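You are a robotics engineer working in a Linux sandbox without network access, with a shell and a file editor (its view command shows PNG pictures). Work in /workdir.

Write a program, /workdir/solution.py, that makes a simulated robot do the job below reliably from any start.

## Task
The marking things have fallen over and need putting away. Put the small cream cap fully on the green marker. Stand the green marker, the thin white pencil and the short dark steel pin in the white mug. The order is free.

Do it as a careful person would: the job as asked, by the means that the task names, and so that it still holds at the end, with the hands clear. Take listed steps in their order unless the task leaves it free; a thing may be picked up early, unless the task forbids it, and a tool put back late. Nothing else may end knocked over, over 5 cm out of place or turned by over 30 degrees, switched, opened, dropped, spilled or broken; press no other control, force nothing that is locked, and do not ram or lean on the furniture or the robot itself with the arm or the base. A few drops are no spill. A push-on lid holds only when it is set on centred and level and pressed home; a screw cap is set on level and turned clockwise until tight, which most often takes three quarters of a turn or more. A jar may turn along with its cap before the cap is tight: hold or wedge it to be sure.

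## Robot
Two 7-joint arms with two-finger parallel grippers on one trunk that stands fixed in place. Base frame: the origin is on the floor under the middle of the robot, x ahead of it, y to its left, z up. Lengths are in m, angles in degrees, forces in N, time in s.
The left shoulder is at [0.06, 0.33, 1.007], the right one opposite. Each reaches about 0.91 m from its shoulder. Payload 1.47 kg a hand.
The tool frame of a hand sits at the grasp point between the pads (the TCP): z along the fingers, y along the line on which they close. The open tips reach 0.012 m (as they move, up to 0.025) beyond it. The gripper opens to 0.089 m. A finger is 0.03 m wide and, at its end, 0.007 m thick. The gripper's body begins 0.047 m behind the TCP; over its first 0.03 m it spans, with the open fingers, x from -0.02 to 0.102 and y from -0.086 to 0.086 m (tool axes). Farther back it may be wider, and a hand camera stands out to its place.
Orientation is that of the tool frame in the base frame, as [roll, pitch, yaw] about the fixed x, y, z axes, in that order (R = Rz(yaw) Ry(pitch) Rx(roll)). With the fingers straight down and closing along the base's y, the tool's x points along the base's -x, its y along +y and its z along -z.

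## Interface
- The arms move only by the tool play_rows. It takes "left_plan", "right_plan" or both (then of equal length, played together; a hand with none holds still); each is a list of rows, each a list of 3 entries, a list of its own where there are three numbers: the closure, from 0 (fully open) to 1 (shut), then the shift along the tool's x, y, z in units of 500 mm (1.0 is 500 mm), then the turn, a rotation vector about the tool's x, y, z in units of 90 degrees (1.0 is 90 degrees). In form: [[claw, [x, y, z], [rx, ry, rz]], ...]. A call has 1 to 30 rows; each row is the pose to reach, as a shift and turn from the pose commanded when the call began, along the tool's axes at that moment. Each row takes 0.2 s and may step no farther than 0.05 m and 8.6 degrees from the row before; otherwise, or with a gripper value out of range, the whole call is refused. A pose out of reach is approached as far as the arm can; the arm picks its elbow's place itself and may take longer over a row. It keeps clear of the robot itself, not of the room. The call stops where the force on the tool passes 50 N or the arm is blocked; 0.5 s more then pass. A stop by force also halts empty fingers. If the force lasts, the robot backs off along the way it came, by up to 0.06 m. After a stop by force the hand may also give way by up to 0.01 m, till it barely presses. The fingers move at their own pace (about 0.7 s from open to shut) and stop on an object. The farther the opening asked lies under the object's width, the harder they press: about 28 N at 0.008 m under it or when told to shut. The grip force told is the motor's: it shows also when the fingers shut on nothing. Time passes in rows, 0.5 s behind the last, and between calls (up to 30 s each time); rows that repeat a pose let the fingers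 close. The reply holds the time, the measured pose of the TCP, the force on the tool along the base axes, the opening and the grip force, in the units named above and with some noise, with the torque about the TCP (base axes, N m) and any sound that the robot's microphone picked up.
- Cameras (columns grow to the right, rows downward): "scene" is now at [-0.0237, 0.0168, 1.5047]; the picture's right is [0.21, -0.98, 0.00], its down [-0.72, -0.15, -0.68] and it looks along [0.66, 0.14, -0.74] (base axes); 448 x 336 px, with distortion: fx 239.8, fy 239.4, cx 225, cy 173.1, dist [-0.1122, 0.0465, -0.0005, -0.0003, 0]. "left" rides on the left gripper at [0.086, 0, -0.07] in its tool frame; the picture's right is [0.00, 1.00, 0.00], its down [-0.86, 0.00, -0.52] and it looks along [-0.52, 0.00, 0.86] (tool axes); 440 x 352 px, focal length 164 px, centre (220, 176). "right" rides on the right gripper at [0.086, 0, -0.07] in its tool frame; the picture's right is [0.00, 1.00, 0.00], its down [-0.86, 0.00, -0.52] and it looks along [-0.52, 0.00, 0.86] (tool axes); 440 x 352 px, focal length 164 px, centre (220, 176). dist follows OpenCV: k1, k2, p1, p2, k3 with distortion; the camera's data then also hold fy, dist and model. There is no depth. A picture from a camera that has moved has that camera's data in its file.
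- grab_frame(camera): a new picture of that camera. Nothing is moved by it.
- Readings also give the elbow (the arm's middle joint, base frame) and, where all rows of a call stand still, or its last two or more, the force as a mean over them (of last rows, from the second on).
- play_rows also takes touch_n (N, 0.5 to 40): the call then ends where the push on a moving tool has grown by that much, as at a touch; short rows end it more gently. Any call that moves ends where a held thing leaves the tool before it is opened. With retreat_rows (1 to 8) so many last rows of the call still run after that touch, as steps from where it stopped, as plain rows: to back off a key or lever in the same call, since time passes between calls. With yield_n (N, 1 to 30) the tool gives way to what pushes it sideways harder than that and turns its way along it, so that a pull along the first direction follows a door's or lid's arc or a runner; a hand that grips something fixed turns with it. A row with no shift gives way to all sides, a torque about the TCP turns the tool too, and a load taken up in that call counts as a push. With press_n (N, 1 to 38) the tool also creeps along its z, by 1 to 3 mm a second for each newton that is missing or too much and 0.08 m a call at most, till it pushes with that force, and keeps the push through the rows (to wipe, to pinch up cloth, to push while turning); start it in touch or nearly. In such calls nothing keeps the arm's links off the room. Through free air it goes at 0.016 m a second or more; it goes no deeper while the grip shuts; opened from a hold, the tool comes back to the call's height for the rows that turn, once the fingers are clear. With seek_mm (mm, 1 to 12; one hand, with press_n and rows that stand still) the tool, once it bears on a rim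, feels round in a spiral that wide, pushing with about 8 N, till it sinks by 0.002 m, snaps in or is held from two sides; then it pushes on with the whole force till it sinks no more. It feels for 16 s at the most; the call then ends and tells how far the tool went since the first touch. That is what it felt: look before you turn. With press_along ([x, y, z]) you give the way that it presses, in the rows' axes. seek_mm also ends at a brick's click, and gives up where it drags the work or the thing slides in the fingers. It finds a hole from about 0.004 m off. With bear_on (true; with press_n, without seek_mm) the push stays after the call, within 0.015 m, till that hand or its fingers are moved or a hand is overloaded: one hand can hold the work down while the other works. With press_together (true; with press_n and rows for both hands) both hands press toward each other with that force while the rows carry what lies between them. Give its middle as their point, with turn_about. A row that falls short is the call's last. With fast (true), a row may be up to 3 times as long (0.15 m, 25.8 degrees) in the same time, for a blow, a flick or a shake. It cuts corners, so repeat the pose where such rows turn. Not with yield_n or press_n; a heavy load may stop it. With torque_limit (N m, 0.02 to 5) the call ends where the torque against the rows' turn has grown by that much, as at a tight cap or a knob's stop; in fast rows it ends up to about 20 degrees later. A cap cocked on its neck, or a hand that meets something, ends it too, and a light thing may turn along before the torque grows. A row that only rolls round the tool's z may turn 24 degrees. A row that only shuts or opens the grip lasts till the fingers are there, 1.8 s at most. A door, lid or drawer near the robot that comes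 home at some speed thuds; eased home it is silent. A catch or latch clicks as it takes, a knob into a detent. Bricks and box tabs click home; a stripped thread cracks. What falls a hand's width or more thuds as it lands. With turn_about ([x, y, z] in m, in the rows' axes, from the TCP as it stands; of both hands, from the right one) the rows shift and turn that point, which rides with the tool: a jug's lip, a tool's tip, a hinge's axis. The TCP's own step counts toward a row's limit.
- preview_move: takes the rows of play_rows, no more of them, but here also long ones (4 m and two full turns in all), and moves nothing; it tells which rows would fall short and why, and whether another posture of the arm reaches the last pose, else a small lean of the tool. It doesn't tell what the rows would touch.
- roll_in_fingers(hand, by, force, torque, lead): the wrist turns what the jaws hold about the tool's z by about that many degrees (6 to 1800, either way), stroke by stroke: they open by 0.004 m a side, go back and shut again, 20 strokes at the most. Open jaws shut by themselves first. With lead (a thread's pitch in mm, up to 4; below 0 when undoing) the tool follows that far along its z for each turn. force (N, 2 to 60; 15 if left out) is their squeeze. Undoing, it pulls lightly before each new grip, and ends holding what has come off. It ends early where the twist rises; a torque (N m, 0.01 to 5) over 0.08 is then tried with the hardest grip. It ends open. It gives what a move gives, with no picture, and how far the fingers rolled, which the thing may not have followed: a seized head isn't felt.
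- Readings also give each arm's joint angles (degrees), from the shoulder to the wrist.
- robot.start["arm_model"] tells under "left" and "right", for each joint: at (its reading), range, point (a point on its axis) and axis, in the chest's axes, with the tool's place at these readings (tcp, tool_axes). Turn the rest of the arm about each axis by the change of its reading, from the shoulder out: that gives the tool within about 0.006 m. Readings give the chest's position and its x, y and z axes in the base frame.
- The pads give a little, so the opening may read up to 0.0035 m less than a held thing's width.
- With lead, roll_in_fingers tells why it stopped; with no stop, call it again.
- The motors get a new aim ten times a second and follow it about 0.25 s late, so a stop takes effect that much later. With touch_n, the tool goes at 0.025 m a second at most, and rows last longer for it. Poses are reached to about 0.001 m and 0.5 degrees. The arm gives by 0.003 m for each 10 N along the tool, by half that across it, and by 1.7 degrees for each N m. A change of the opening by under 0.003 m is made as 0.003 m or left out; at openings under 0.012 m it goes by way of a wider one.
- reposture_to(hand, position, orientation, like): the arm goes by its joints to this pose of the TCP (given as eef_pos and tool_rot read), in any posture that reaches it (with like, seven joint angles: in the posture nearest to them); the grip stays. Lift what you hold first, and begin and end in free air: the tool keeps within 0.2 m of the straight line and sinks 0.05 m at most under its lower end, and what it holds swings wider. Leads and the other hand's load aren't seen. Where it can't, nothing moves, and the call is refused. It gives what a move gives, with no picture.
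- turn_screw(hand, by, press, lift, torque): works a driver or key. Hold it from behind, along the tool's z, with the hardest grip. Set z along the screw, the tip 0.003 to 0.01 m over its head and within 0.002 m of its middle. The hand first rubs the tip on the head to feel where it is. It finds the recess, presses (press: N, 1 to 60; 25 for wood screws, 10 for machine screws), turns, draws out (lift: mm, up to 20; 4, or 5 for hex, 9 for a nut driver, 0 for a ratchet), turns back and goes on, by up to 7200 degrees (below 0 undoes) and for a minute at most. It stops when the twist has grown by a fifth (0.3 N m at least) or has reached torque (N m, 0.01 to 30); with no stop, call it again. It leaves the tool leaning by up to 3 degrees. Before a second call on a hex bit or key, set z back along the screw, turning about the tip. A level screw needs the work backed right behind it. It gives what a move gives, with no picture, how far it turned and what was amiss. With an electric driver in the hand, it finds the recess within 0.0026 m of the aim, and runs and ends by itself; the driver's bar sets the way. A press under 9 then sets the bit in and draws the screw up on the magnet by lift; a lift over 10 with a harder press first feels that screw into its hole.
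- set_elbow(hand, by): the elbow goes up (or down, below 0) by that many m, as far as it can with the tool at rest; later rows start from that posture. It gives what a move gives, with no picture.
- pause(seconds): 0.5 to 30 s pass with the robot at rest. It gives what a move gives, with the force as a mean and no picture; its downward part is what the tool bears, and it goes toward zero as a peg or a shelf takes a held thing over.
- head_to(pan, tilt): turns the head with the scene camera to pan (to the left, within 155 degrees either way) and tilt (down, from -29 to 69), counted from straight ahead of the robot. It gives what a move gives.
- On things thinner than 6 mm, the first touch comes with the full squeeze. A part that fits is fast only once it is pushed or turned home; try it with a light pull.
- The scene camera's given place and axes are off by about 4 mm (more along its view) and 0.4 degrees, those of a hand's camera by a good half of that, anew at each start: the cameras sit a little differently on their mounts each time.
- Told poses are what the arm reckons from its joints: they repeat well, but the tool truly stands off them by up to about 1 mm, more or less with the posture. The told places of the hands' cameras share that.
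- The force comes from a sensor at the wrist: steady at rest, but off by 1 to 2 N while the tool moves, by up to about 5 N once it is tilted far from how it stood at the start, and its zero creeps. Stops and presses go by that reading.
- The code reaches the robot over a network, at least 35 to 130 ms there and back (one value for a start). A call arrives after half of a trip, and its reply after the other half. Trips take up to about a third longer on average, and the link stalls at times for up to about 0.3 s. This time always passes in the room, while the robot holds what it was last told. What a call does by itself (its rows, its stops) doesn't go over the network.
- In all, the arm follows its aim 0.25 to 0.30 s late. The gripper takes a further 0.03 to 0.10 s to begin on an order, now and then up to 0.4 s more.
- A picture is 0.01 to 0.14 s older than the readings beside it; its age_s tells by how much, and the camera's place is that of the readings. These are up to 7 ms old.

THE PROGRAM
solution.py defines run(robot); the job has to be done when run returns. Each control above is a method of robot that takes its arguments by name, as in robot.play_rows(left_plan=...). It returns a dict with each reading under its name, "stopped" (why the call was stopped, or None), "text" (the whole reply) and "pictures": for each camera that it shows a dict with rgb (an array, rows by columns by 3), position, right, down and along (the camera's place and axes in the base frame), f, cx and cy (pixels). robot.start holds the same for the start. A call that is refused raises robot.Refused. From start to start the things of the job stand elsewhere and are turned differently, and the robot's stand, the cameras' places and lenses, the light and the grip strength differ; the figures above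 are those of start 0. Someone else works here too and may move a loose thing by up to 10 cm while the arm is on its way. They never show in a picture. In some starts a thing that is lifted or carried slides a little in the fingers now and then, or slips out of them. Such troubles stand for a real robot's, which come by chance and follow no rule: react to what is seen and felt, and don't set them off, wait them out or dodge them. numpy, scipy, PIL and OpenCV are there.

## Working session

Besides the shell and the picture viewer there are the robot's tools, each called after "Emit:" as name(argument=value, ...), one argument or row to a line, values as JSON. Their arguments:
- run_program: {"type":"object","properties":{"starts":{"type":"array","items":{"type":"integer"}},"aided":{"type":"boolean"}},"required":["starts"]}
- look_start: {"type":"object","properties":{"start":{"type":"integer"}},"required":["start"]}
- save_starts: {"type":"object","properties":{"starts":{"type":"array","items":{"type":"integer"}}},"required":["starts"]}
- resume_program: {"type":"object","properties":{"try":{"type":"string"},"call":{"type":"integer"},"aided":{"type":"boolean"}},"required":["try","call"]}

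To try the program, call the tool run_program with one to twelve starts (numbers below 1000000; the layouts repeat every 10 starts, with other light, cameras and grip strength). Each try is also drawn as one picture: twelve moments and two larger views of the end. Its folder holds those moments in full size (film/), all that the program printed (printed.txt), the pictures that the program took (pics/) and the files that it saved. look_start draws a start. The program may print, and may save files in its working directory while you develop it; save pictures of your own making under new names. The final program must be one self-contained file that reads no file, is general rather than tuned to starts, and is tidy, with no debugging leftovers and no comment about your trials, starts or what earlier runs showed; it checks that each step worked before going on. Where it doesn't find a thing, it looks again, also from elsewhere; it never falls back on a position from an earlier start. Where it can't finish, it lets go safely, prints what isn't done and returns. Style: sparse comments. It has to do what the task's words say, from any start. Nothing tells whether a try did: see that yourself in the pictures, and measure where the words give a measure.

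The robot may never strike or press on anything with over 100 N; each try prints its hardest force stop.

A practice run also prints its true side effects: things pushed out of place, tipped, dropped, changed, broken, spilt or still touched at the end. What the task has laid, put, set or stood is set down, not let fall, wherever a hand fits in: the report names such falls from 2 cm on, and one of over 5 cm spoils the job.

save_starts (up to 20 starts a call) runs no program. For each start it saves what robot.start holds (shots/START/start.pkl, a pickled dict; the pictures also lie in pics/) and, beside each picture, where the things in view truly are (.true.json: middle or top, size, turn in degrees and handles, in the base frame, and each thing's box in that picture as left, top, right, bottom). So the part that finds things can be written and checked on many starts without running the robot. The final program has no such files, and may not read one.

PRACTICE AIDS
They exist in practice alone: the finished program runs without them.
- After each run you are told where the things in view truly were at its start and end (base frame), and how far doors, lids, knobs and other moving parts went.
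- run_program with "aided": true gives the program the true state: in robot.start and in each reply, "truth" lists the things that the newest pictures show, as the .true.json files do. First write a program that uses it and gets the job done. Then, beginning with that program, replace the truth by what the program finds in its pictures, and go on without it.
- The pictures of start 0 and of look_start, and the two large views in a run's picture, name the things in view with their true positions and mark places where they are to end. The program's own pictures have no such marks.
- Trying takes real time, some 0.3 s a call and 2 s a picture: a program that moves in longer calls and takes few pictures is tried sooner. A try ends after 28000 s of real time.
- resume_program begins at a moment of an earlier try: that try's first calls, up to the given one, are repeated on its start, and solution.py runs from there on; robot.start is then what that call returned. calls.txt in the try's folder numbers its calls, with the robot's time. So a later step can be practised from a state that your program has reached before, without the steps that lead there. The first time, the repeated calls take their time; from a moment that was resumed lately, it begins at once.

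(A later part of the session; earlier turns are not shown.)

View /workdir/v/ends.png

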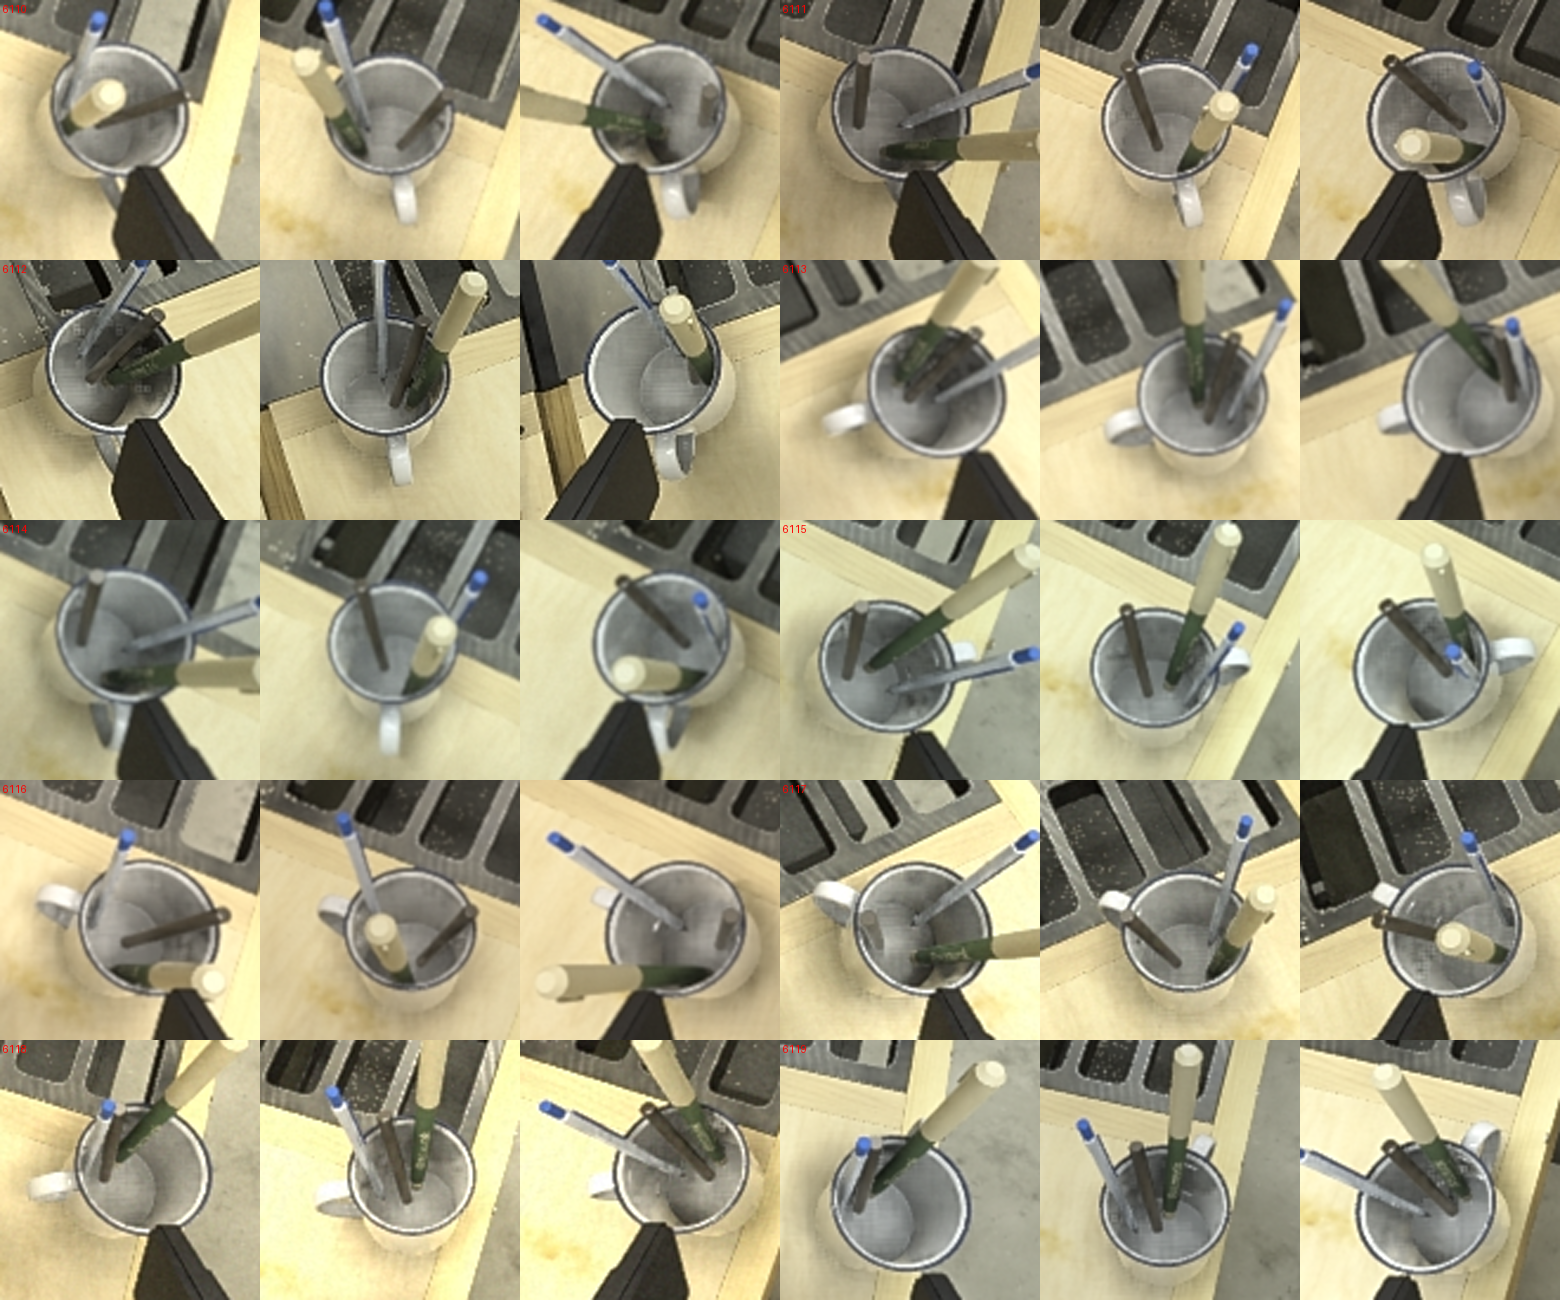

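View /workdir/v/capm.png

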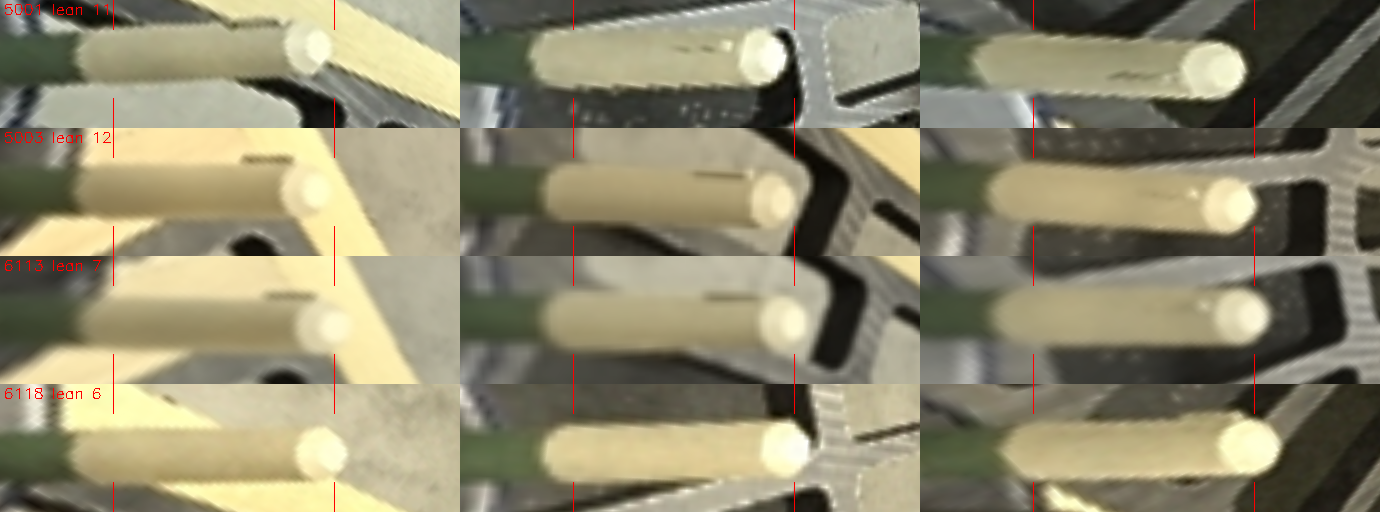

